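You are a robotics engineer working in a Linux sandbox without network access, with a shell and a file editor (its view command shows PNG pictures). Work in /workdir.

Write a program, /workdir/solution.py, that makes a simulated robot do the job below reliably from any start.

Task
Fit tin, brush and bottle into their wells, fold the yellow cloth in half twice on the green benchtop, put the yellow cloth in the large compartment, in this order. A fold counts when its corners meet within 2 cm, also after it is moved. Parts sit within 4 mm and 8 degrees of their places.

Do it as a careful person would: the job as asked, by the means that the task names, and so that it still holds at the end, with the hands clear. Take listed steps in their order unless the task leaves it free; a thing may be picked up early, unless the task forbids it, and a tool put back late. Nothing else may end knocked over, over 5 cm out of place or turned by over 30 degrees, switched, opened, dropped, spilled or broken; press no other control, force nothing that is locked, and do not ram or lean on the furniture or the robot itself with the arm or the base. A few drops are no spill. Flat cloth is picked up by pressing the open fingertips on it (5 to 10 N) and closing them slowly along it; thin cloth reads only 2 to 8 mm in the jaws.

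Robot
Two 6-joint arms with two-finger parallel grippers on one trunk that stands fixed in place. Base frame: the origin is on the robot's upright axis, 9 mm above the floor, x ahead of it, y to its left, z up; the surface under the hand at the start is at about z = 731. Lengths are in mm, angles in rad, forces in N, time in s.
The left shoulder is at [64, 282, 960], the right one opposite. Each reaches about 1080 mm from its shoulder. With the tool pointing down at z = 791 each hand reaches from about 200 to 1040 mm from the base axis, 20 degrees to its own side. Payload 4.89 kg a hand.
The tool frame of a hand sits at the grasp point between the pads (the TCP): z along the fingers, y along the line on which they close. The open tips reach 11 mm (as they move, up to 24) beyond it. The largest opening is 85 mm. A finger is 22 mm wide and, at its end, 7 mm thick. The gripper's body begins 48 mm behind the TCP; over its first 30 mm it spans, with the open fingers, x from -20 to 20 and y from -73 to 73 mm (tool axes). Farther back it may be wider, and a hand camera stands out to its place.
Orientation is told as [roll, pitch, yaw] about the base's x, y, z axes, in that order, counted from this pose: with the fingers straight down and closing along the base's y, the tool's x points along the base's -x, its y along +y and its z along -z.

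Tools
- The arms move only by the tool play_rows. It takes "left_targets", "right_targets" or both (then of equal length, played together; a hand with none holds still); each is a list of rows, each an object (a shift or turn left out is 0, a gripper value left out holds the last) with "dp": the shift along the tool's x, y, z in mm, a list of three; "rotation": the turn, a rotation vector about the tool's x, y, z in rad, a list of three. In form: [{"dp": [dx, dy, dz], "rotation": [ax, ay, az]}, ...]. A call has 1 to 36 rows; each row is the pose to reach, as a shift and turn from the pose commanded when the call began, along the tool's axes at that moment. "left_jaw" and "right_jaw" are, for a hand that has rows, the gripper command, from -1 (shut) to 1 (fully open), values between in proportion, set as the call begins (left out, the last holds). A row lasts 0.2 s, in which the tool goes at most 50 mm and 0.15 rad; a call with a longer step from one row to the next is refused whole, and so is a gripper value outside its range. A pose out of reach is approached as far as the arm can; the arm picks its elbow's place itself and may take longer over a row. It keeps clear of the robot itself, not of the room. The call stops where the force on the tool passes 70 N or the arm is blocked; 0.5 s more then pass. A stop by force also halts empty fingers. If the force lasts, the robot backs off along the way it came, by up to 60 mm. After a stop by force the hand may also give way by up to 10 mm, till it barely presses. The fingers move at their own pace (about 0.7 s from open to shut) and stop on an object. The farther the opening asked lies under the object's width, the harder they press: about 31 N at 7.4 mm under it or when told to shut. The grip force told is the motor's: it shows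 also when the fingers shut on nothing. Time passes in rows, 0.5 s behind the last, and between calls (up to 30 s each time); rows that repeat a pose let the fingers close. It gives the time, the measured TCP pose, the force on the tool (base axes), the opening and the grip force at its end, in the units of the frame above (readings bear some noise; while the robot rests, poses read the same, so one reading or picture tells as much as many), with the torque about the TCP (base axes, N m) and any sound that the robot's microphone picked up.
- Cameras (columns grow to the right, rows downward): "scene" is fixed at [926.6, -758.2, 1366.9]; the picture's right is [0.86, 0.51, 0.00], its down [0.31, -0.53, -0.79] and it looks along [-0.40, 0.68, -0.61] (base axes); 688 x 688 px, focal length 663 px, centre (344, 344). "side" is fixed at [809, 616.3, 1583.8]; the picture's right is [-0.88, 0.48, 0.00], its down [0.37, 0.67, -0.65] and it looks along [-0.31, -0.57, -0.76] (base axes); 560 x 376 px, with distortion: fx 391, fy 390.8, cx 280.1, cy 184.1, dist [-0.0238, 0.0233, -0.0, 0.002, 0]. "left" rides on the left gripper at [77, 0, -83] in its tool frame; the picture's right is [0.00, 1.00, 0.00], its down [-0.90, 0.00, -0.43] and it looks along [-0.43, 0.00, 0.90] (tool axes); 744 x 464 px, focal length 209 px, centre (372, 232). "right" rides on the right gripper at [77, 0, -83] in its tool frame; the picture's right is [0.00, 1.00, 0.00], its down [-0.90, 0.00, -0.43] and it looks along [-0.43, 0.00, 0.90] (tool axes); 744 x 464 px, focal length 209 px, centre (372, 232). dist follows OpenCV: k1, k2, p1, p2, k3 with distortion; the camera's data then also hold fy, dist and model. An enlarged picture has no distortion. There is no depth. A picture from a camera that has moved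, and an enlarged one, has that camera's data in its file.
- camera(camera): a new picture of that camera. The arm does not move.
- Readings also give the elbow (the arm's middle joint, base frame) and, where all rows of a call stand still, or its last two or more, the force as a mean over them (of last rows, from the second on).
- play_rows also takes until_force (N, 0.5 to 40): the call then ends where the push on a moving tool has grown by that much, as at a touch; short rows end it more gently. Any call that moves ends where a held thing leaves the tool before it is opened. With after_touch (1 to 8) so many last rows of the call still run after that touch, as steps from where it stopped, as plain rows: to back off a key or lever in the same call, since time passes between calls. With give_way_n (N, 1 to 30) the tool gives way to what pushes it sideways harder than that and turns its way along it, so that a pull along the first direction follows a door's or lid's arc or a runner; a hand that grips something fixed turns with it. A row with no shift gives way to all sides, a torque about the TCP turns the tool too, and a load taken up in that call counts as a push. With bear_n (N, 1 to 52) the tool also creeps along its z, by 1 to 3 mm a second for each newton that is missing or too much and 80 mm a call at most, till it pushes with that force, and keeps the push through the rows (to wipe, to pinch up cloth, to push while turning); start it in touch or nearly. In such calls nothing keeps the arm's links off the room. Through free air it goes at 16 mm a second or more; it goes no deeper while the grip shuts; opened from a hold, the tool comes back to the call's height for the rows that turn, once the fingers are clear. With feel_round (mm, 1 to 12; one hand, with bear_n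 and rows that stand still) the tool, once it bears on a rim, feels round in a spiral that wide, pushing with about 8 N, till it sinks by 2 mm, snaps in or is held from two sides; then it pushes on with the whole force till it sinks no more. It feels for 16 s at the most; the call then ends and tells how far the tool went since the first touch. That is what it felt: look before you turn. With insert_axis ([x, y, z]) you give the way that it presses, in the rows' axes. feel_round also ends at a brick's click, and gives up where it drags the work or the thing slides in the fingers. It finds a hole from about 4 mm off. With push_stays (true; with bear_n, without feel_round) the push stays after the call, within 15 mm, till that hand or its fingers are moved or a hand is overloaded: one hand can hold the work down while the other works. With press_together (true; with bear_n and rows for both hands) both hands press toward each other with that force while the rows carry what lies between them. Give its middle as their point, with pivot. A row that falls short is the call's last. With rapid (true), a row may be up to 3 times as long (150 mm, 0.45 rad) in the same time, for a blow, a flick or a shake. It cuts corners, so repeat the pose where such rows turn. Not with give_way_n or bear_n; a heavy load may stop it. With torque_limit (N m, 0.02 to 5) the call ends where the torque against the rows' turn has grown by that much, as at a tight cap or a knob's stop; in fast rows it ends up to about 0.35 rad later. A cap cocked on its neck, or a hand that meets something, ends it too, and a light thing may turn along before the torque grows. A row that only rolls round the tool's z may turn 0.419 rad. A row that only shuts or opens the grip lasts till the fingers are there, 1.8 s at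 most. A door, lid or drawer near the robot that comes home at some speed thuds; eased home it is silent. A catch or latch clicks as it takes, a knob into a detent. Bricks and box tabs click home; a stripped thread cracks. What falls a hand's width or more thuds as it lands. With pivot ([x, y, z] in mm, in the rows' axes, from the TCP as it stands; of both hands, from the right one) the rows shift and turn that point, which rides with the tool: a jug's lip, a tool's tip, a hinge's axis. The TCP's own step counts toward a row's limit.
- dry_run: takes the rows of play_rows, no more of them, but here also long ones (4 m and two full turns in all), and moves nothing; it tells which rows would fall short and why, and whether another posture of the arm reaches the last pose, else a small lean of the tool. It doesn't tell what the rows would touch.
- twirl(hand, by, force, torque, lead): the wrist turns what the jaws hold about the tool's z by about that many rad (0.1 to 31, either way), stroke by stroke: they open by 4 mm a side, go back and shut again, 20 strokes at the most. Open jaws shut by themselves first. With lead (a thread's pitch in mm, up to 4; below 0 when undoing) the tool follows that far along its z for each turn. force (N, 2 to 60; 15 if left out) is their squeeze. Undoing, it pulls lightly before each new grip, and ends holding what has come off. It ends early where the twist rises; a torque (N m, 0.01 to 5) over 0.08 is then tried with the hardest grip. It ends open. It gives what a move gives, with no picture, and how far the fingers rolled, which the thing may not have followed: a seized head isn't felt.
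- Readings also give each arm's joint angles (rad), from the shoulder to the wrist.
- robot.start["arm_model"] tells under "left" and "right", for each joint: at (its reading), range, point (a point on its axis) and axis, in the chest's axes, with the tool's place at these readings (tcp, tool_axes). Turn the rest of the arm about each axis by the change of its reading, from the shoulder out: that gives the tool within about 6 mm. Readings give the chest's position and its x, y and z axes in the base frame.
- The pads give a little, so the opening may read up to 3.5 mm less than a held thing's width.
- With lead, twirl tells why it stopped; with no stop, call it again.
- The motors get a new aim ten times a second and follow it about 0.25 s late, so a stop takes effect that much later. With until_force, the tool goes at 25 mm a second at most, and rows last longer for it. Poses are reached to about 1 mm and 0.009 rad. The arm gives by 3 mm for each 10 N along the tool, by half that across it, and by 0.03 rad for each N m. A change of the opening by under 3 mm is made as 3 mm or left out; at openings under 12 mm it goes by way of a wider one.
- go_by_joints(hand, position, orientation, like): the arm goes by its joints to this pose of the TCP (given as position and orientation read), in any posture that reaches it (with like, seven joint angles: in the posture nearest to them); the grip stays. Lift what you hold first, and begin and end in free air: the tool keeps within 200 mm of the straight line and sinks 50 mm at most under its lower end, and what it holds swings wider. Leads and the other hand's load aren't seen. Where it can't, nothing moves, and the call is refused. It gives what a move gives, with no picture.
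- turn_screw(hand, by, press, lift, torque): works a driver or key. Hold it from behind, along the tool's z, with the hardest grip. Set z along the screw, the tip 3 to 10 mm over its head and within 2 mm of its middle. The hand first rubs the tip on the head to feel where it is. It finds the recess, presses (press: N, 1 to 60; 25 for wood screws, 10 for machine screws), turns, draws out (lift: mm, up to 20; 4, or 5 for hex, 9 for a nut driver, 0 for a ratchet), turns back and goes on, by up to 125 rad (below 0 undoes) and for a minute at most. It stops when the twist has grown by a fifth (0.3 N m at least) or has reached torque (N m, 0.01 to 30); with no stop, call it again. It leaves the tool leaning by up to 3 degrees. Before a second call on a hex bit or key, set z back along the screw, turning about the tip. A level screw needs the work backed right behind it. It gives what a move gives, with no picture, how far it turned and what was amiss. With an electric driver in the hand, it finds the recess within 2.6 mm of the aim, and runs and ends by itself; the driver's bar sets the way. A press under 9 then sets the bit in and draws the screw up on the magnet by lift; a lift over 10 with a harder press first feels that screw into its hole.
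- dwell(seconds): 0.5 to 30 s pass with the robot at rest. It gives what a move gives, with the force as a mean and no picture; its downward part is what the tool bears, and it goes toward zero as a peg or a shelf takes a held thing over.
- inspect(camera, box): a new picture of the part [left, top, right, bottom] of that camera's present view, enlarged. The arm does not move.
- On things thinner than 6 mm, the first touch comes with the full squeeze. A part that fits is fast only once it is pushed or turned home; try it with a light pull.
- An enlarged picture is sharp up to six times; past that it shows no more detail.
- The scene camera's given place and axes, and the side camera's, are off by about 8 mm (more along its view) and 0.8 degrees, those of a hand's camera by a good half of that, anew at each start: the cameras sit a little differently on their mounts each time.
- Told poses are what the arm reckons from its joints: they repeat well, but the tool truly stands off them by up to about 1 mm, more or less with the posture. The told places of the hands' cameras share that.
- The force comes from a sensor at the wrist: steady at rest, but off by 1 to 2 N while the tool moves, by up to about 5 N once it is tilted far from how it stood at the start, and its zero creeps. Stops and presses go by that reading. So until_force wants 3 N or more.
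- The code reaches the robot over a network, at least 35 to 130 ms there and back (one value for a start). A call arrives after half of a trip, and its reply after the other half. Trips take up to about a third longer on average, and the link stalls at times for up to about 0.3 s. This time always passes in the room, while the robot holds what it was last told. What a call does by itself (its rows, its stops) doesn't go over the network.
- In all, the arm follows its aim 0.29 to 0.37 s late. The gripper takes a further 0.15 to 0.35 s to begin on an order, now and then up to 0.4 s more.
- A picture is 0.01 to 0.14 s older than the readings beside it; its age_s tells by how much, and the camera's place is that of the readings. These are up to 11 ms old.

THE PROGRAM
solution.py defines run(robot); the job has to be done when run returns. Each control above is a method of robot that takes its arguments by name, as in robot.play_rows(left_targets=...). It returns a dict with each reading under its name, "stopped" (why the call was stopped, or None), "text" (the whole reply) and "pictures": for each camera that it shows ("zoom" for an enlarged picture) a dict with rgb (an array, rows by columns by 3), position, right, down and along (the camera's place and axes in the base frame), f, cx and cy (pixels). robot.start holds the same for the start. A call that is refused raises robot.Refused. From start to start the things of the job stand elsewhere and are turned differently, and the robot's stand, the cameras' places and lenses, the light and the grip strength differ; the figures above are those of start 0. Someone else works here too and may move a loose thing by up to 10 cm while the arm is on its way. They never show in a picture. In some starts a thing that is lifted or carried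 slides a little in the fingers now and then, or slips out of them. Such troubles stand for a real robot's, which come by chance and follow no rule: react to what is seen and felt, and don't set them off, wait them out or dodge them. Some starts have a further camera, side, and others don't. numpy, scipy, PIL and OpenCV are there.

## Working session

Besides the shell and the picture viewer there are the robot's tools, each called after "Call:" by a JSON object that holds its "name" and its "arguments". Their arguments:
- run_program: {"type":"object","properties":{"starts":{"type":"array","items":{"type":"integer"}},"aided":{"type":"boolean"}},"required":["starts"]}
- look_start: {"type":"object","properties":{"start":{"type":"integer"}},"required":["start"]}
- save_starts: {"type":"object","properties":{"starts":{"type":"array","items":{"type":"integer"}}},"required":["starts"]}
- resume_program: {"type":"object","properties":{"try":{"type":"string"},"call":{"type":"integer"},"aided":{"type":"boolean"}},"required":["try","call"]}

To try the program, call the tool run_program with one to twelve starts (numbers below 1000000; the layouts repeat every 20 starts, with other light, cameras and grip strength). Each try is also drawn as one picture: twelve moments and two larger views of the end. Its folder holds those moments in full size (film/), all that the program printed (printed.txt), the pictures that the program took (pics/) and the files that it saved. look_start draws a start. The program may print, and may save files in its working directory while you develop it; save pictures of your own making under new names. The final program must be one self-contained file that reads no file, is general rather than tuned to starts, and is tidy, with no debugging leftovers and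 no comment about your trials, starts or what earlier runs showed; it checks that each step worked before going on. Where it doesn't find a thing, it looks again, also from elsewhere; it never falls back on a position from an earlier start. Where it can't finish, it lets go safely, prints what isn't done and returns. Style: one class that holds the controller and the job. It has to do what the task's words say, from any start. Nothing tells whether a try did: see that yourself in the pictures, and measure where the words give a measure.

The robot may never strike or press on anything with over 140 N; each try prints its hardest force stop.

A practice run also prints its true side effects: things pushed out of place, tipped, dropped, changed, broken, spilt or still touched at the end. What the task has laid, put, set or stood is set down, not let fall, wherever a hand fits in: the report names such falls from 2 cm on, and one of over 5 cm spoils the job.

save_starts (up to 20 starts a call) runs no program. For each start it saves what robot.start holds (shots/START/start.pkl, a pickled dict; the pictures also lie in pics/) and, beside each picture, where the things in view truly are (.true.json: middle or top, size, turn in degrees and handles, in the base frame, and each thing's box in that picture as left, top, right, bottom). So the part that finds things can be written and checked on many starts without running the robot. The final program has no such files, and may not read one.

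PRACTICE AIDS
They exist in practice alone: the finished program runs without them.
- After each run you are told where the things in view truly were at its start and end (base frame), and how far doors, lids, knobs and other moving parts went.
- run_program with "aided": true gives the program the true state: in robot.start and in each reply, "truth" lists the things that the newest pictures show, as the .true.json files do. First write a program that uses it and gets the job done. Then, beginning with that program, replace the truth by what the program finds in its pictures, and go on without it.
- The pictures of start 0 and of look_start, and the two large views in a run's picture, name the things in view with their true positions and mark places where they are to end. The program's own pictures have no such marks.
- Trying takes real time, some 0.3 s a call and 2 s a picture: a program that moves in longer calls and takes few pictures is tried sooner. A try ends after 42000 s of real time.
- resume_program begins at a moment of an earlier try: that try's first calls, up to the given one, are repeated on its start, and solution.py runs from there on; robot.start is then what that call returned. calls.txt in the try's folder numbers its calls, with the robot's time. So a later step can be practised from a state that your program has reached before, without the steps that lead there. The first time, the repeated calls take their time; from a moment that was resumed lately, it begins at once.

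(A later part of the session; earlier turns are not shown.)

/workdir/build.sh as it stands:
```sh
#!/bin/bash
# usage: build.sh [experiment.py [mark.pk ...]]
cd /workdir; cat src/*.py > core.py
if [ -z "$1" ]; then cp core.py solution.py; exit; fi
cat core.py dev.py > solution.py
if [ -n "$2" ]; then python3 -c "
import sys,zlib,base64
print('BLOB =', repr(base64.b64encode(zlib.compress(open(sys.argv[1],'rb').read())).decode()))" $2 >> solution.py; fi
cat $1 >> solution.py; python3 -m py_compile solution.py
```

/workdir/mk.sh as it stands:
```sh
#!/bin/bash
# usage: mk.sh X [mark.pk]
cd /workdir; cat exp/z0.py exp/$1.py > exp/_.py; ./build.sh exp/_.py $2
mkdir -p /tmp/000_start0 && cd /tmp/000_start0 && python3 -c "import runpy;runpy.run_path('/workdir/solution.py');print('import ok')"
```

```bash
cd /workdir && cat src/10_motion.py src/20_camera.py src/50_spread.py
```

```text
    # ------------------------------------------------------------------ arms

    def where(self, hand):
        """The measured pose; its yaw is counted along the wrist's own range of turn."""
        turn = Rotation.from_euler("xyz", self.reading[hand + "_orientation"]).as_matrix()
        lean = unit(-turn[:2, 2]) * np.arccos(np.clip(turn[2, 2], -1, 1))
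        ahead = Rotation.from_rotvec([-lean[1], lean[0], 0]).apply(turn[:, 0])
        joints = self.reading[hand + "_joint angles"]
        rough = SIDE[hand] * (joints[6] - joints[0])
        position = self.reading[hand + "_position"]
        return pose(position, position[2], rough + wrap(bearing(ahead) - rough), lean)

    def opening(self, hand):
        return self.reading[hand + "_width"]

    def arm_base(self, hand):
        return vec(*self.robot.start["arm_model"][hand]["point"][0][:2])

    def arm_bearing(self, hand, xy):
        """The direction in which the arm stretches when its wrist stands over xy."""
        away = xy[:2] - self.arm_base(hand)
        return bearing(away) + SIDE[hand] * np.arcsin(134 / max(norm(away), 135))

    def spare_reach(self, hand, q):
        """How much farther the arm could stretch or fold at this pose."""
        along = tool_axes(q)[:, 2]
        wrist = q[:3] - 242 * along
        angle = self.arm_bearing(hand, wrist)
        wrist = wrist - 100 * unit(np.cross([*heading(angle + np.pi / 2), 0], -along))
        out = (wrist[:2] - self.arm_base(hand)) @ heading(angle)
        stretch = np.hypot(out, wrist[2] - 960)
        return min(805 - stretch, stretch - 220, out - 80)

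    def handier(self, xy):
        return max(HANDS, key=lambda hand: self.spare_reach(hand, self.tip_pose(xy, 0, 0)))

    def easy_yaw(self, hand, xy, yaw, period=np.pi):
        """Of the yaws that equal `yaw` up to `period`, the one that twists the wrist least."""
        straight = self.arm_bearing(hand, xy)
        return straight + wrap(yaw - straight, period)

    def rows_for(self, hand, path):
        start, rows, turn = self.where(hand), [], np.zeros(3)
        axes = tool_axes(start)
        for q in path:
            short = Rotation.from_matrix(axes.T @ tool_axes(q)).as_rotvec()
            turn = min(short, short - 2 * np.pi * unit(short), key=lambda way: norm(way - turn))
            rows.append(dict(dp=(axes.T @ (q[:3] - start[:3])).tolist(), rotation=turn.tolist()))
        return rows

    def play(self, paths, jaws=None, **options):
        """Plays lists of poses, one pose a row; tells whether all of them ran."""
        self.asked.update(jaws or {})
        for first in range(0, max(max(map(len, paths.values())) - 1, 1), 35):
            call = {hand + "_targets": self.rows_for(hand, path[first:first + 36]) for hand, path in paths.items()}
            for hand, opening in (jaws or {}).items():
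                call[hand + "_jaw"] = float(np.clip(2 * opening / OPEN - 1, -1, 1))
            try:
                self.reading = self.robot.play_rows(**call, **options)
            except self.robot.Refused:  # the arm fell short of the rows before these
                return False
            if self.reading["stopped"]:
                return False
        return True

    def paths_through(self, goals, step, turn_step):
        """For each hand the poses, at most `step` apart, that lead through its goals in step with the other."""
        ways = np.array([np.vstack([self.where(hand), goal]) for hand, goal in goals.items()]).swapaxes(0, 1)
        rows = []
        for start, end in zip(ways, ways[1:]):
            change = end - start
            turn = abs(change[:, 3]) + norm(change[:, 4:])
            count = int(np.ceil(max(norm(change[:, :3]).max() / step, turn.max() / turn_step, 1)))
            rows += [start + change * (i + 1) / count for i in range(count)]
        return {hand: [row[i] for row in rows] for i, hand in enumerate(goals)}

    def move(self, goals, step=40.0, jaws=None, rest=0, **options):
        paths = self.paths_through(goals, step, 0.4 if options.get("rapid") else 0.13)
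        return self.play({hand: path + path[-1:] * rest for hand, path in paths.items()}, jaws, **options)

    def can_move(self, goals):
        """Whether the arms get through these poses without meeting a limit or each other."""
        paths = self.paths_through(goals, 120, 0.4)
        reply = self.robot.dry_run(**{hand + "_targets": self.rows_for(hand, path[:36]) for hand, path in paths.items()})
        return "fall short" not in reply["text"]

    def fingertips(self, hand):
        return drawn_back(self.where(hand), -tip_length(0))[:3] - [0, 0, self.bench_z]

    def tip_pose(self, xy, height, yaw, lean=(0.0, 0.0)):
        """The pose at which the shut fingertips are at xy, `height` over the bench."""
        return drawn_back(pose(xy, self.bench_z + height, yaw, lean), tip_length(0))

    def reaching(self, hand, xy, height, yaw, lean=(0.0, 0.0), across=None):
        """A tip pose that leans as far as the arm needs to get there, if given only along `across`."""
        outward = unit(xy - self.arm_base(hand))
        if across is not None:
            outward = across * np.sign(across @ outward)
        straight = self.arm_bearing(hand, xy)
        yaw = straight + np.clip(yaw - straight, -2.8, 2.8)
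        for more in np.arange(0, 1.0 if across is None else 0.35, 0.02):
            q = self.tip_pose(xy, height, yaw, lean + more * outward)
            if self.spare_reach(hand, q) > 15:
                break
        return q

    def settle(self, hand, goal):
        """Goes to a pose and corrects what is left of the error."""
        for _ in range(3):
            free = self.move({hand: goal}, step=20, rest=1, until_force=8)
            error = self.where(hand) - goal
            if not free or (norm(error[:2]) < 0.35 and abs(error[3:]).max() < 0.007):
                break

    def grip(self, jaws, rows=5, **options):
        return self.play({hand: [self.where(hand)] * rows for hand in jaws}, jaws, **options)

    def touch_down(self, hand, lowest, force=4.0, step=4.0):
        """Lowers the hand until it touches something; tells whether it did."""
        return not self.move({hand: at_height(self.where(hand), lowest)}, step, until_force=force)

    def rise(self, hand, height, step=40.0):
        here = self.where(hand)
        if here[2] < self.bench_z + height - 3:
            return self.move({hand: at_height(here, self.bench_z + height)}, step)
        return True

    def rest_pose(self, hand):
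        outward = SIDE[hand] * 0.7
        xy = self.arm_base(hand) + 450 * heading(outward)
        return pose(xy, self.bench_z + 280, self.arm_bearing(hand, xy))

    def way_to(self, hand, goal):
        """Poses that lead an empty hand to a goal over everything that stands on the bench."""
        here, safe = self.where(hand), self.bench_z + 130
        if norm(goal[:2] - here[:2]) < 12:
            return [here, here, goal]
        return [at_height(here, max(here[2], safe)), at_height(goal, max(goal[2], safe)), goal]

    def withdraw(self, *hands):
        ways = {hand: self.way_to(hand, self.rest_pose(hand)) for hand in hands
                if norm((self.where(hand) - self.rest_pose(hand))[:3]) > 30 and not self.has_cloth(hand)}
        if ways:
            self.move(ways, step=48)

    def travel(self, hand, goal, opening=None, rest=0):
        """Takes an empty hand to a pose, once the other arm has withdrawn to its side."""
        self.withdraw(OTHER[hand])
        jaws = None if opening is None else {hand: opening}
        return self.move({hand: self.way_to(hand, goal)}, step=48, jaws=jaws, rest=rest)

    # --------------------------------------------------------------- cameras

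    @staticmethod
    def remounted(view, mount):
        """The view with its camera shifted and turned by `mount`, in the camera's own axes."""
        return dict(view, position=view["position"] + view["axes"] @ mount[:3],
                    axes=view["axes"] @ Rotation.from_rotvec(mount[3:]).as_matrix())

    def calibrated(self, view):
        return self.remounted(dict(view, **view["told"]), self.mount[view["hand"]])

    @staticmethod
    def project(view, xy, z):
        points = np.concatenate([xy, np.broadcast_to(z, xy.shape[:-1])[..., None]], -1)
        seen = (points - view["position"]) @ view["axes"]
        return view["centre"] + view["f"] * seen[..., :2] / np.maximum(seen[..., 2:], 1.0)

    @staticmethod
    def on_plane(view, pixels, z):
        rays = (pixels - view["centre"]) / view["f"] @ view["axes"][:, :2].T + view["axes"][:, 2]
        drop = np.asarray(z - view["position"][2])[..., None]
        return view["position"][:2] + rays[..., :2] * drop / rays[..., 2:]

    @staticmethod
    def balanced(rgb):
        """The picture scaled so that the bench, its greenest large area, reads (1, 1, 1)."""
        image = cv2.GaussianBlur(np.float32(rgb), (0, 0), 0.7) + 6
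        colours = cv2.resize(image, None, fx=0.2, fy=0.2, interpolation=cv2.INTER_AREA).reshape(-1, 3)
        colours = colours[colours[:, 1] > 0.45 * np.percentile(colours[:, 1], 85)]
        tint = np.log(colours[:, ::2] / colours[:, 1:2])
        bench = tint[:, 0] <= np.percentile(tint[:, 0], 15)
        for _ in range(3):
            distance = norm(tint - np.median(tint[bench], axis=0))
            bench = distance <= max(0.05, np.percentile(distance, 2))
        return image / np.median(colours[bench], axis=0)

    def look(self, hand, area=None, z=None):
        """A picture from a hand's camera, enlarged to the points `area` at height z if given."""
        if area is None:
            picture = self.robot.camera(camera=hand)["pictures"][hand]
        else:
            whole, here = self.robot.start["pictures"][hand], self.where(hand)
            size = vec(*whole["rgb"].shape[1::-1])
            axes = tool_axes(here)
            camera = dict(position=here[:3] + axes @ vec(77, 0, -83), f=whole["f"], centre=size / 2,
                          axes=axes @ np.array([[0, -0.902, -0.432], [1, 0, 0], [0, -0.432, 0.902]]))
            pixels = self.project(self.remounted(camera, self.mount[hand]), area, z)
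            low = np.clip(pixels.min(axis=0) - 3, 0, size - 40)
            high = np.clip(pixels.max(axis=0) + 3, low + 40, size)
            picture = self.robot.inspect(camera=hand, box=[int(v) for v in (*low, *high)])["pictures"]["zoom"]
        told = dict(position=vec(*picture["position"]),
                    axes=np.array([picture["right"], picture["down"], picture["along"]], float).T)
        return self.calibrated(dict(hand=hand, told=told, f=picture["f"], image=self.balanced(picture["rgb"]),
                                    centre=vec(picture["cx"], picture["cy"]) - 0.5))

    def vantage(self, hand, xy, height, yaw=None, spare=25.0):
        """A pose whose camera looks at xy from `height` over the bench, or from as near as it gets."""
        yaw = self.arm_bearing(hand, xy) if yaw is None else yaw
        ahead, homeward = heading(yaw), unit(self.arm_base(hand) + vec(450, 0) - xy)
        for shortfall in np.arange(0, 900, 10):
            eye = xy + shortfall * homeward
            q = pose(eye, self.bench_z + height, yaw, ahead * 0.9 * np.arctan2((xy - eye) @ ahead, height))
            q[:3] -= tool_axes(q) @ vec(77, 0, -83)
            if self.spare_reach(hand, q) > spare:
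                break
        return q

    def plan_view(self, view, middle, half, z, cell):
        """The picture laid onto a level plane: its colours, and the point that each cell stands for."""
        xs, ys = (np.arange(m - h, m + h + cell / 2, cell) for m, h in zip(middle, np.broadcast_to(half, 2)))
        points = np.dstack(np.meshgrid(xs, ys, indexing="ij"))
        pixels = np.float32(self.project(view, points, z))
        blur = 0.4 * cell * view["f"] / norm(view["position"] - [*middle, z])
        image = cv2.GaussianBlur(view["image"], (0, 0), blur) if blur > 0.6 else view["image"]
        colours = cv2.remap(image, pixels[..., 0], pixels[..., 1], cv2.INTER_LINEAR, borderValue=(0.01,) * 3)
        return colours, points

    @staticmethod
    def region(polygon, points):
        """The mask of a plan view's cells that lie within a polygon."""
        cells = (polygon - points[0, 0]) / (points[1, 1] - points[0, 0])
        return cv2.fillPoly(np.zeros(points.shape[:2], np.uint8), [np.int32(np.round(cells[:, ::-1]))], 1) > 0

    @staticmethod
    def tints(colours):
        """Masks for the bench's green and for the colours of the things on it."""
        red, green, blue = np.moveaxis(np.log(colours), -1, 0)
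        a, b = red - green, blue - green
        hue = np.degrees(np.arctan2(b - 0.12, a - 0.16))
        lit = colours.max(axis=-1) > 0.25
        warm = lit & (a - b > 0.2) & (a > 0.1)
        return dict(bench=(abs(a) < 0.075) & (abs(b) < 0.12) & (green > -0.9), warm=warm,
                    red=warm & (a > 0.45) & (hue > np.where(a > 0.62, -48, -36)), blue=lit & (b - a > 0.33),
                    pale=~warm & (a > 0.08) & (green > -0.3), dark=colours.max(axis=-1) < 0.62,
                    redness=a, yellowness=-b)

    @staticmethod
    def blobs(mask, points, least):
        """The outlines of a mask's patches of at least `least` square mm, largest first."""
        contours = cv2.findContours(np.uint8(mask), cv2.RETR_EXTERNAL, cv2.CHAIN_APPROX_NONE)[0]
        outlines = [np.float32(points[c[:, 0, 1], c[:, 0, 0]]) for c in contours]
        return sorted((o for o in outlines if cv2.contourArea(o) >= least), key=cv2.contourArea, reverse=True)

    @staticmethod
    def outline(half, middle=(0.0, 0.0), inward=False):
        """Points and normals [x, y, nx, ny] along a circle, or a rectangle if the halves differ."""
        if half[0] == half[1]:
            normals = np.array([heading(a) for a in np.linspace(0, 2 * np.pi, 40, endpoint=False)])
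            points = normals * half[0]
        else:
            corners = rectangle(half)
            sides = np.roll(corners, -1, axis=0) - corners
            shares = np.linspace(0.2, 0.8, 14) if min(half) < 30 else np.linspace(0.05, 0.95, 24)
            points = (corners[:, None] + sides[:, None] * shares[:, None]).reshape(-1, 2)
            normals = np.repeat(unit(turned(sides, -np.pi / 2)), len(shares), axis=0)
        return np.hstack([points + middle, -normals if inward else normals])

    def find_edges(self, view, image, outline, place, z, span):
        """The pixels where `image` falls most steeply along the normals of a placed outline."""
        points, normals = placed(outline[:, :2], place), turned(outline[:, 2:], place[2])
        steps = np.linspace(-span, span, 61)
        pixels = self.project(view, points[:, None] + steps[:, None] * normals[:, None], np.reshape(z, (-1, 1)))
        profile = ndimage.map_coordinates(image, [pixels[..., 1], pixels[..., 0]], order=1, mode="nearest")
        fall = -ndimage.gaussian_filter1d(profile, 2.0, axis=1, order=1, mode="nearest")
< truncated lines 276-359 >
...x]) for index in np.flatnonzero(peaks)]

    def hold_pairs(self, outline):
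        """Pairs of outline points to lift the cloth by, those first that look like the ends of one hem."""
        tips, pairs, count = self.cloth_tips(outline), [], len(outline)
        notches = np.maximum(-self.bends(outline, 6)[0] - 0.15, 0) / 6
        for first, first_likeness in tips:
            for second, second_likeness in tips:
                between = np.arange(first, first + (second - first) % count) % count
                length = 2.0 * len(between)
                hem = np.interp(length - CLOTH_SIDE, [-150, -40, -8, 15, 70], [-1.5, -0.6, 0, 0, -1.5])
                hem = max(hem - notches[between].sum(), -2)
                repeated = all(norm(outline[[first, second]] - spot).min() < 60 for spot in self.let_go_at)
                if 140 < norm(outline[first] - outline[second]) < CLOTH_SIDE + 40:
                    pairs.append((first_likeness + second_likeness + hem - 0.7 * repeated, first, second))
        return [list(pair[1:]) for pair in sorted(pairs, reverse=True)]

    def wall_distance(self, xy):
        """How far a point is from the box's walls and its insert."""
        return min(abs(depth_inside(self.box_outline(), xy)), -depth_inside(self.insert_top(), xy))

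    def pinch_pose(self, hand, point, outward, inset, away_from=None):
        """The pose whose jaws close across the cloth's rim at a point, or None if the hand cannot work there."""
        xy, across = point - inset * outward, turned(outward, np.pi / 2)
        yaw = self.easy_yaw(hand, xy, bearing(across))
        if away_from is not None and norm(away_from - xy) < 230 and heading(yaw) @ unit(away_from - xy) < -0.2:
            yaw = self.easy_yaw(hand, xy, yaw + np.pi, 2 * np.pi)
        q = self.reaching(hand, xy, 0, yaw, across=across)
        clear = self.wall_distance(xy) > 45 and depth_inside(self.bench, xy) > 15
        return q if clear and self.spare_reach(hand, q) > 10 and abs(q[3] - yaw) < 0.01 else None

    def approaches(self, grips):
        near = all(norm((self.where(hand) - q)[:3]) < 60 for hand, q in grips.items())
        return {hand: ([] if near else self.way_to(hand, drawn_back(q, 100))) + [drawn_back(q, 35)]
                for hand, q in grips.items()}

    def press_on(self, grips, gap, force):
        """Sets the fingertips down at these poses and presses them on the cloth."""
        self.withdraw(*(hand for hand in HANDS if hand not in grips))
        self.move(self.approaches(grips), jaws=dict.fromkeys(grips, gap))
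        self.move({hand: drawn_back(q, 6) for hand, q in grips.items()}, step=5, until_force=5)
        self.grip(dict.fromkeys(grips, gap), rows=6, bear_n=force)

    def pinch(self, grips, gap, force=7):
        """Presses the open fingertips on the cloth and shuts them. Gives the hands that hold it."""
        self.press_on(grips, gap, force)
        if force > 7:
            self.grip(dict.fromkeys(grips, 20), bear_n=force)
            self.grip(dict.fromkeys(grips, 20), rows=6, bear_n=5)
        if not self.grip(dict.fromkeys(grips, 0), rows=7, bear_n=min(force, 7)):
            self.grip(dict.fromkeys(grips, 0), bear_n=min(force, 7))
        return [hand for hand in grips if self.has_cloth(hand)]

    def has_cloth(self, hand, thinnest=1.0):
        return self.asked[hand] == 0 and thinnest < self.opening(hand) < 30

    def way_off(self, hand):
        """Poses that draw the fingers back and up, straightening the hand where that eases the arm."""
        q = drawn_back(self.where(hand), 50)
        ways = [[pose(q, q[2], q[3], share * q[4:]), pose(q, max(q[2], self.bench_z + 130), q[3], share ** 4 * q[4:])]
                for share in (1.0, 0.8)]
        return max(ways, key=lambda way: min(self.spare_reach(hand, way[-1]), 60))

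    def draw_off(self, hands):
        self.move({hand: self.way_off(hand) for hand in hands}, step=17)

    def release(self, hands):
        """Opens the jaws a little and draws the fingers off the cloth."""
        self.grip(dict.fromkeys(hands, 24))
        self.draw_off(hands)

    def trail(self, hand, start, end, height):
        """Draws the cloth in one hand from over start down to end, and lets go."""
        yaw = self.where(hand)[3]
        self.move({hand: [self.reaching(hand, self.fingertips(hand)[:2], height, yaw),
                          self.reaching(hand, start, height, yaw), self.reaching(hand, end, 14, yaw)]}, step=25)
        self.release([hand])

    def give_up_hold(self):
        """Lets go after a two-handed hold has failed. Cloth that still hangs from a hand is trailed over the stage."""
        holding = [hand for hand in HANDS if self.has_cloth(hand) and self.fingertips(hand)[2] > 50][:1]
        self.release([hand for hand in HANDS if hand not in holding])
        for hand in holding:
            self.withdraw(OTHER[hand])
            self.trail(hand, placed((0, -SIDE[hand] * 160), self.stage), placed((0, SIDE[hand] * 200), self.stage), 380)

    def lay_out(self):
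        """Lifts the cloth by two corners, draws it taut, and lays it on the stage. Tells whether it was laid."""
        splay = np.pi / 4
        half, start = CLOTH_SIDE / 2, {hand: self.fingertips(hand)[:2] for hand in HANDS}
        swing = wrap(self.stage[2] + np.pi / 2 - bearing(start["left"] - start["right"]))
        yaws = {hand: self.where(hand)[3] + swing for hand in HANDS}

        def holding(hand, width, ahead, height, laid=0.0, last_lean=0.0):
            yaw = yaws[hand] + wrap(self.stage[2] + np.pi / 2 - yaws[hand], np.pi) - SIDE[hand] * laid * splay
            lean = (1 - laid) * vec(0, -SIDE[hand] * splay) + laid * last_lean * heading(-SIDE[hand] * splay)
            return self.reaching(hand, placed((ahead, SIDE[hand] * width / 2), self.stage), height, yaw,
                                 turned(lean, self.stage[2]))

        slack = max(norm(start["left"] - start["right"]) - 10, 150)
        far = half + next((more for more in (90, 70, 50)
                           if all(norm(holding(hand, slack, half + more, 335)[4:]) < 0.95 for hand in HANDS)), 25)
        if self.move({hand: [self.reaching(hand, start[hand], 130, self.where(hand)[3]),
                             holding(hand, slack, far, 335)] for hand in HANDS}, step=25, rest=2):
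            self.move({hand: holding(hand, CLOTH_SIDE + 50, far, 335) for hand in HANDS}, step=5, until_force=3)
        taut = norm(self.fingertips("left") - self.fingertips("right"))
        if taut > CLOTH_SIDE + 40 or not all(map(self.has_cloth, HANDS)):
            return False
        stops = ((far - 5, 305, 0), (far - 70, 225, 0.1), (far - 275, 40, 0.9), (25 - half, 15, 1))
        for lean in LAYING_LEAN * vec(1, 0.85, 0.7, 0.45, 0):
            paths = {hand: [holding(hand, taut - 8, *stop, lean) for stop in stops] for hand in HANDS}
            if self.can_move({hand: path + [drawn_back(path[-1], 50)] for hand, path in paths.items()}):
                break
        if not self.move(paths, step=25):
            return False
        self.let_go_at = [self.fingertips(hand)[:2] for hand in HANDS]
        self.release(HANDS)
        return True

    def lift_and_lay(self, points, outwards):
        """Takes the cloth at two points of its rim and lays it out. Tells whether the hands got there."""
        self.withdraw(*HANDS)
        for order in (1, -1):
            leftward = heading(self.stage[2] + np.pi / 2)
            chosen = dict(zip(HANDS, np.argsort(-points @ leftward)[::order]))
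            grips = {hand: self.pinch_pose(hand, points[i], outwards[i], 14, points[1 - i]) for hand, i in chosen.items()}
            if (unit(points[chosen["left"]] - points[chosen["right"]]) @ leftward > -0.35
                    and all(q is not None for q in grips.values()) and self.can_move(self.approaches(grips))):
                break
        else:
            return False
        self.let_go_at = points
        if len(self.pinch(grips, 44)) < 2 or not self.lay_out():
            self.give_up_hold()
        return True

    def loosen(self, outline):
        """One attempt at opening up the crumpled cloth. Gives points around which it lies afterwards."""
        outward, pairs = self.bends(outline, 14)[1], self.hold_pairs(outline)
        for pair in pairs[:1] if norm(outline.mean(axis=0) - self.stage[:2]) > 140 else pairs[:6]:
            if self.lift_and_lay(outline[pair], outward[pair]):
                return self.stage_corners()
        return self.fetch(outline, pairs[0] if pairs else range(0, len(outline), 10))

    def fetch(self, outline, choices):
        """Drags the cloth onto the stage by the chosen point that leads the way."""
        outward, middle = self.bends(outline, 14)[1], outline.mean(axis=0)
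        way = unit(self.stage[:2] - middle)
        for index in sorted(choices, key=lambda i: -outline[i] @ way) + list(np.argsort(-outline @ way)[::8]):
            for hand in sorted(HANDS, key=lambda h: norm(self.arm_base(h) - outline[index])):
                grip = self.pinch_pose(hand, outline[index], outward[index], 14)
                if grip is not None:
                    end = self.stage[:2] + 130 * way
                    if self.pinch({hand: grip}, 44):
                        self.trail(hand, end - 30 * way, end, 25)
                        return outline + 0.6 * (end - outline[index])
                    self.release([hand])
                    return outline
        raise RuntimeError("the cloth lies out of reach")

    def cloth_corners(self, outline, turn=0.0):
        """The corners (near right, far right, far left, near left, on a stage turned by `turn`) of the
        quadrilateral whose sides fit the outline, and how far the outline strays from it at the most."""
        corners = np.float64(cv2.boxPoints(cv2.minAreaRect(contour(outline))))
        corners = corners[np.argsort(wrap(bearing((corners - corners.mean(axis=0)).T) - self.stage[2] - turn))]
        for _ in range(2):
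            normals, offsets = [], []
            for start, end in zip(corners, np.roll(corners, -1, axis=0)):
                along, across = turned(outline - start, -bearing(end - start)).T
                on_side = (abs(along / norm(end - start) - 0.5) < 0.42) & (abs(across) < 45)
                if on_side.sum() < 10:
                    return corners, np.inf
                dx, dy, x, y = cv2.fitLine(contour(outline[on_side]), cv2.DIST_HUBER, 0, 0.01, 0.01)[:, 0]
                normals.append((-dy, dx))
                offsets.append(dx * y - dy * x)
            corners = np.array([np.linalg.lstsq([normals[i - 1], normals[i]], [offsets[i - 1], offsets[i]], rcond=None)[0]
                                for i in range(4)])
        strays = [abs(depth_inside(corners, point)) for point in outline]
        return corners, max(strays + [abs(depth_inside(outline, corner)) for corner in corners])

    def iron(self, strokes):
        """Flattens curled hems. A stroke is a start and a direction: one fingertip pins the cloth at
        the start while the opening jaws push the other along."""
        grips = {}
        for hand, (start, outward) in strokes.items():
            across = turned(outward, np.pi / 2)
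            grips[hand] = self.reaching(hand, start, 0, self.easy_yaw(hand, start, bearing(across)), 0.03 * outward, across)
        if len(grips) > 1 and not self.can_move(self.approaches(grips)):
            for hand in grips:
                self.iron({hand: strokes[hand]})
            return
        self.press_on(grips, 0, force=10)
        for opening in range(10, 71, 10):
            sink = min(tip_length(opening) - tip_length(opening - 10), 0)
            self.move({hand: self.where(hand) + pose(5 * outward, sink) for hand, (_, outward) in strokes.items()},
                      jaws=dict.fromkeys(grips, opening), rest=1, bear_n=10)
        self.move({hand: [self.where(hand) + pose(-2 * outward, 8), self.where(hand) + pose(-12 * outward, 26)]
                   for hand, (_, outward) in strokes.items()}, step=8, jaws=dict.fromkeys(grips, 52), rest=1)
        self.draw_off(grips)

    def on_stage(self, corners):
        return (norm(corners - self.stage_corners()).max() < 85
                and all(self.wall_distance(corner) > 45 and depth_inside(self.bench, corner) > 0 for corner in corners))

    def spread(self, expected):
        """Works the cloth until it lies flat on the stage. Gives its corners, or None if it would not."""
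        ironed, leeway = np.full(4, np.inf), 0.0
        for _ in range(16):
            outline = self.see_cloth(expected)[0]
            if self.ground(outline.mean(axis=0)) > 0:
                return None
            corners, stray = self.cloth_corners(outline)
            misfit = abs(norm(corners - np.roll(corners, 1, axis=0)) - CLOTH_SIDE - 4)
            bluntness = np.array([-depth_inside(outline, corner) for corner in corners])
            tips = outline[[norm(outline - corner).argmin() for corner in corners]]
            diagonals = unit(corners - corners.mean(axis=0))
            if stray < 60 and misfit.max() < 16 and self.on_stage(corners):
                if stray < 12 + leeway and bluntness.max() < (6 if np.isinf(ironed[0]) else 8 + leeway):
                    return corners
                curled = np.flatnonzero((bluntness > 6) & (bluntness < ironed - 3))
                for i in curled:
                    outward = unit(unit(corners[i] - tips[i]) + diagonals[i])
                    self.iron({self.handier(corners[i]): (corners[i] - max(60, 2 * bluntness[i] + 18) * outward, outward)})
                if len(curled):
                    expected, ironed = corners, bluntness
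                    continue
                leeway += 2.0
            expected, ironed = self.stage_corners(), np.full(4, np.inf)
            if not (stray < 60 and all(misfit < (20, 80, 16, 80)) and self.lift_and_lay(tips[1:3], diagonals[1:3])):
                expected = self.loosen(outline)
        return None

    def shake_out(self):
        """Lifts the cloth by its top layer, so that it falls open, and trails it across the stage."""
        for _ in range(4):
            outline = self.see_cloth(self.stage_corners())[0]
            middle, corners = outline.mean(axis=0), self.cloth_corners(outline)[0]
            spots = np.vstack([middle + share * (outline[::8] - middle) for share in (0.2, 0.4, 0.6, 0.8)])
            spot = max(spots, key=lambda xy: min(self.wall_distance(xy) - 15, depth_inside(outline, xy), 35)
                       - 0.02 * norm(xy - corners[3]))
            hand = self.handier(spot)
            yaw = self.easy_yaw(hand, spot, self.box[2] + np.pi / 4)
            if self.wall_distance(spot) > 38 and self.pinch({hand: self.reaching(hand, spot, self.ground(spot), yaw)}, 50):
                self.trail(hand, placed((0, -SIDE[hand] * 120), self.stage), placed((0, SIDE[hand] * 180), self.stage), 400)
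                return
            self.release([hand])
```

```bash
cd /workdir && cat runs/101_start2/log.txt | cut -c1-200; sed -n 1,75p src/50_spread.py
```

```text
ABOVE 1 4 blunt 4 z 2 in 3
ABOVE 2 7 blunt 8 z 11 in 10
REL down (0 0 1) (2 -5 18) (11 2 20) (0 0 1) base [-41. 479.]
W [2.9, 2.6]
REL fold1 (0 0 1) (0 -5 18) (11 2 20) (0 0 1) base [-40. 477.]
SEE [21 301s] (-40 472 18) (-329 383 20) (-339 381 1) (-40 477 1) open 0.51 quad [319. 158. 321. 156.] stray 17 [16.  3.  6.  5.]
corners (-162 -15 0) (157 -18 0) (160 140 0) (-161 141 0)
MARK once0 call 21
WIDTHS [2.6, 2.6] (24 10 -30) (24 -10 -32)
REL down (0 0 1) (-4 -5 19) (-6 11 35) (-20 14 50) xy 24 3d 54 base [-39. 473.]
W [2.6, 3.2]
REL fold2 (0 0 1) (4 -4 3) (11 7 1) (8 13 6) xy 18 3d 18 base [-40. 474.]
SEE [36 341s] (-35 471 3) (-32 484 1) (-36 489 6) (-40 474 1) open 0.28 quad [166. 172. 161. 158.] stray 16 [ 1. 16.  4. -0.]
REL seen2 (0 0 1) (4 -4 3) (11 7 1) (8 13 6) xy 18 3d 18 base [-40. 474.]
MARK twice0 call 36
REL down (0 0 5) (1 -7 7) (7 3 6) (2 4 14) xy 11 3d 13 base [-270. -270.]
W [85.1, 3.5]
REL stowed (0 0 5) (1 -7 7) (6 3 6) (0 4 15) xy 11 3d 13 base [-270. -270.]
SEE [49 386s] (-263 -268 7) (-274 -263 6) (-274 -270 15) (-270 -270 5) open 0.26 quad [151. 155. 166. 169.] stray 7 [ 5. -3.  7.  5.]
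REL end (0 0 5) (1 -7 7) (6 3 6) (0 4 15) xy 11 3d 13 base [-270. -270.]
INBOX (78 -81 0) (82 74 0) (-85 73 0) (-73 -96 0)
END 385.9 real 391.1203157901764 cpu 1.81386341
    # ------------------------------------------------------ spreading the cloth

    def choose_stage(self):
        """The place for the spread cloth: on the bench, clear of the box and in reach of both hands."""
        angle, half = wrap(bearing(extent(self.bench)[2]) - np.pi / 2, np.pi), CLOTH_SIDE / 2

        def merit(stage):
            square = placed(rectangle((half, half)), stage)
            on_bench = min(depth_inside(self.bench, corner) for corner in square)
            off_box = -max(depth_inside(square, point) for point in resampled(self.box_outline(), 20))
            reach = min(self.spare_reach(hand, self.tip_pose(placed((ahead, SIDE[hand] * 130), stage), 0, 0, lean))
                        for hand in HANDS for ahead, lean in ((half, (0, 0)), (-half, LAYING_LEAN * heading(angle))))
            reach = min(reach, self.spare_reach("left", self.tip_pose(placed((half - RIDGE_INSET, 0), stage), 0, 0)))
            return 3 * min(on_bench - 30, 0) + min(2 * (off_box - 100), 0.1 * (100 - off_box)) + min(reach, 60)

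        places = [vec(*turned((x, y), angle), angle) for x in range(400, 760, 10) for y in range(-200, 300, 20)]
        self.stage = max(places, key=merit)

    def stage_corners(self):
        return placed(rectangle((CLOTH_SIDE / 2, CLOTH_SIDE / 2)), self.stage)

    def spot_cloth(self, view, area=BENCH_AREA, cell=2.0, share=0.5):
        """The cloth's outline in a view."""
        patches = self.cloth_patches(*self.plan_view(view, *area, self.bench_z + 3, cell), share)
        if not patches:
            return None
        return resampled(ndimage.gaussian_filter1d(resampled(patches[0], 1.0), 1.5, axis=0, mode="wrap"), 2.0)

    def see_cloth(self, expected):
        """The cloth's outline from above, and that view; `expected` holds points around which it should lie."""
        for _ in range(6):
            middle, short, long = extent(expected)
            hand = "left" if self.has_cloth("right") else self.handier(middle)
            period = np.pi if norm(long) > norm(short) + 60 else np.pi / 2
            self.travel(hand, self.vantage(hand, middle, np.clip(norm(short) + 170, 330, 500),
                                           self.easy_yaw(hand, middle, bearing(short), period)), OPEN, rest=2)
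            view = self.look(hand)
            expected = outline = self.spot_cloth(view)
            if outline is None:
                expected = self.search("the cloth", self.spot_cloth)
                continue
            pixels = self.project(view, outline, self.bench_z) / view["centre"]
            if pixels.min() > 0.03 and pixels[:, 0].max() < 1.97 and pixels[:, 1].max() < 1.02:
                view = self.look(hand, outline + 30 * unit(outline - outline.mean(axis=0)), self.bench_z)
                sharper = self.spot_cloth(view, area_around(outline, 25), 1.0, share=0.2)
                return outline if sharper is None else sharper, view
        raise RuntimeError("the cloth could not be seen whole")

    @staticmethod
    def bends(outline, reach):
        """How far the outline turns left at each point, and its outward direction, over `reach` points."""
        ahead, behind = unit(np.roll(outline, -reach, axis=0) - outline), unit(outline - np.roll(outline, reach, axis=0))
        return wrap(bearing(ahead.T) - bearing(behind.T)), unit(turned(ahead + behind, -np.pi / 2))

    def cloth_tips(self, outline):
        """The outline's points that could be corners: index and how much each looks like a true one."""
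        fine, middle, wide = (self.bends(outline, reach)[0] for reach in (5, 12, 22))
        sharpness = fine + middle
        peaks = (sharpness == ndimage.maximum_filter1d(sharpness, 25, mode="wrap")) & (middle > 0.6)
        likeness = -abs(middle - 1.6) - 0.6 * abs(wide - 1.6) - 1.5 * np.maximum(1.3 - fine, 0)
        return [(index, likeness[index]) for index in np.flatnonzero(peaks)]

    def hold_pairs(self, outline):
        """Pairs of outline points to lift the cloth by, those first that look like the ends of one hem."""
        tips, pairs, count = self.cloth_tips(outline), [], len(outline)
        notches = np.maximum(-self.bends(outline, 6)[0] - 0.15, 0) / 6
        for first, first_likeness in tips:
            for second, second_likeness in tips:
                between = np.arange(first, first + (second - first) % count) % count
                length = 2.0 * len(between)
                hem = np.interp(length - CLOTH_SIDE, [-150, -40, -8, 15, 70], [-1.5, -0.6, 0, 0, -1.5])
                hem = max(hem - notches[between].sum(), -2)
                repeated = all(norm(outline[[first, second]] - spot).min() < 60 for spot in self.let_go_at)
                if 140 < norm(outline[first] - outline[second]) < CLOTH_SIDE + 40:
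                    pairs.append((first_likeness + second_likeness + hem - 0.7 * repeated, first, second))
```

View /workdir/runs/101_start2/film.png

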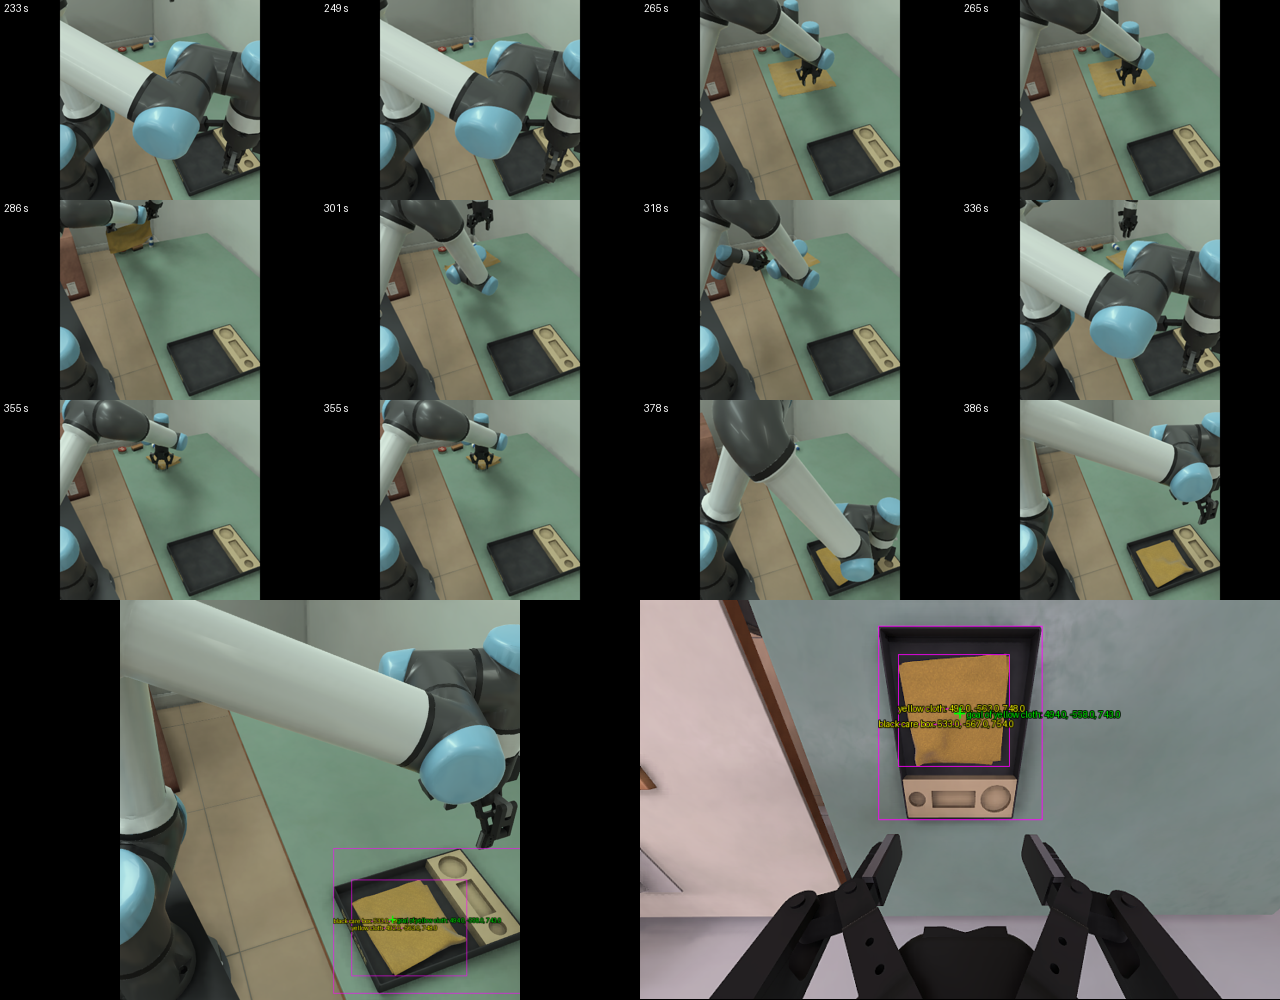

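```bash
cd /workdir && ./mk.sh h5 && python3 names.py core.py
```

```text
import ok
undefined attrs ['fold_over']
unused methods ['__init__', 'choose_ridge', 'quartering_paths', 'halve', 'scoop', 'put_back', 'quarter', 'pat', 'run']
undefined names ['FOLDS', 'trouble']
unused top ['run']
```

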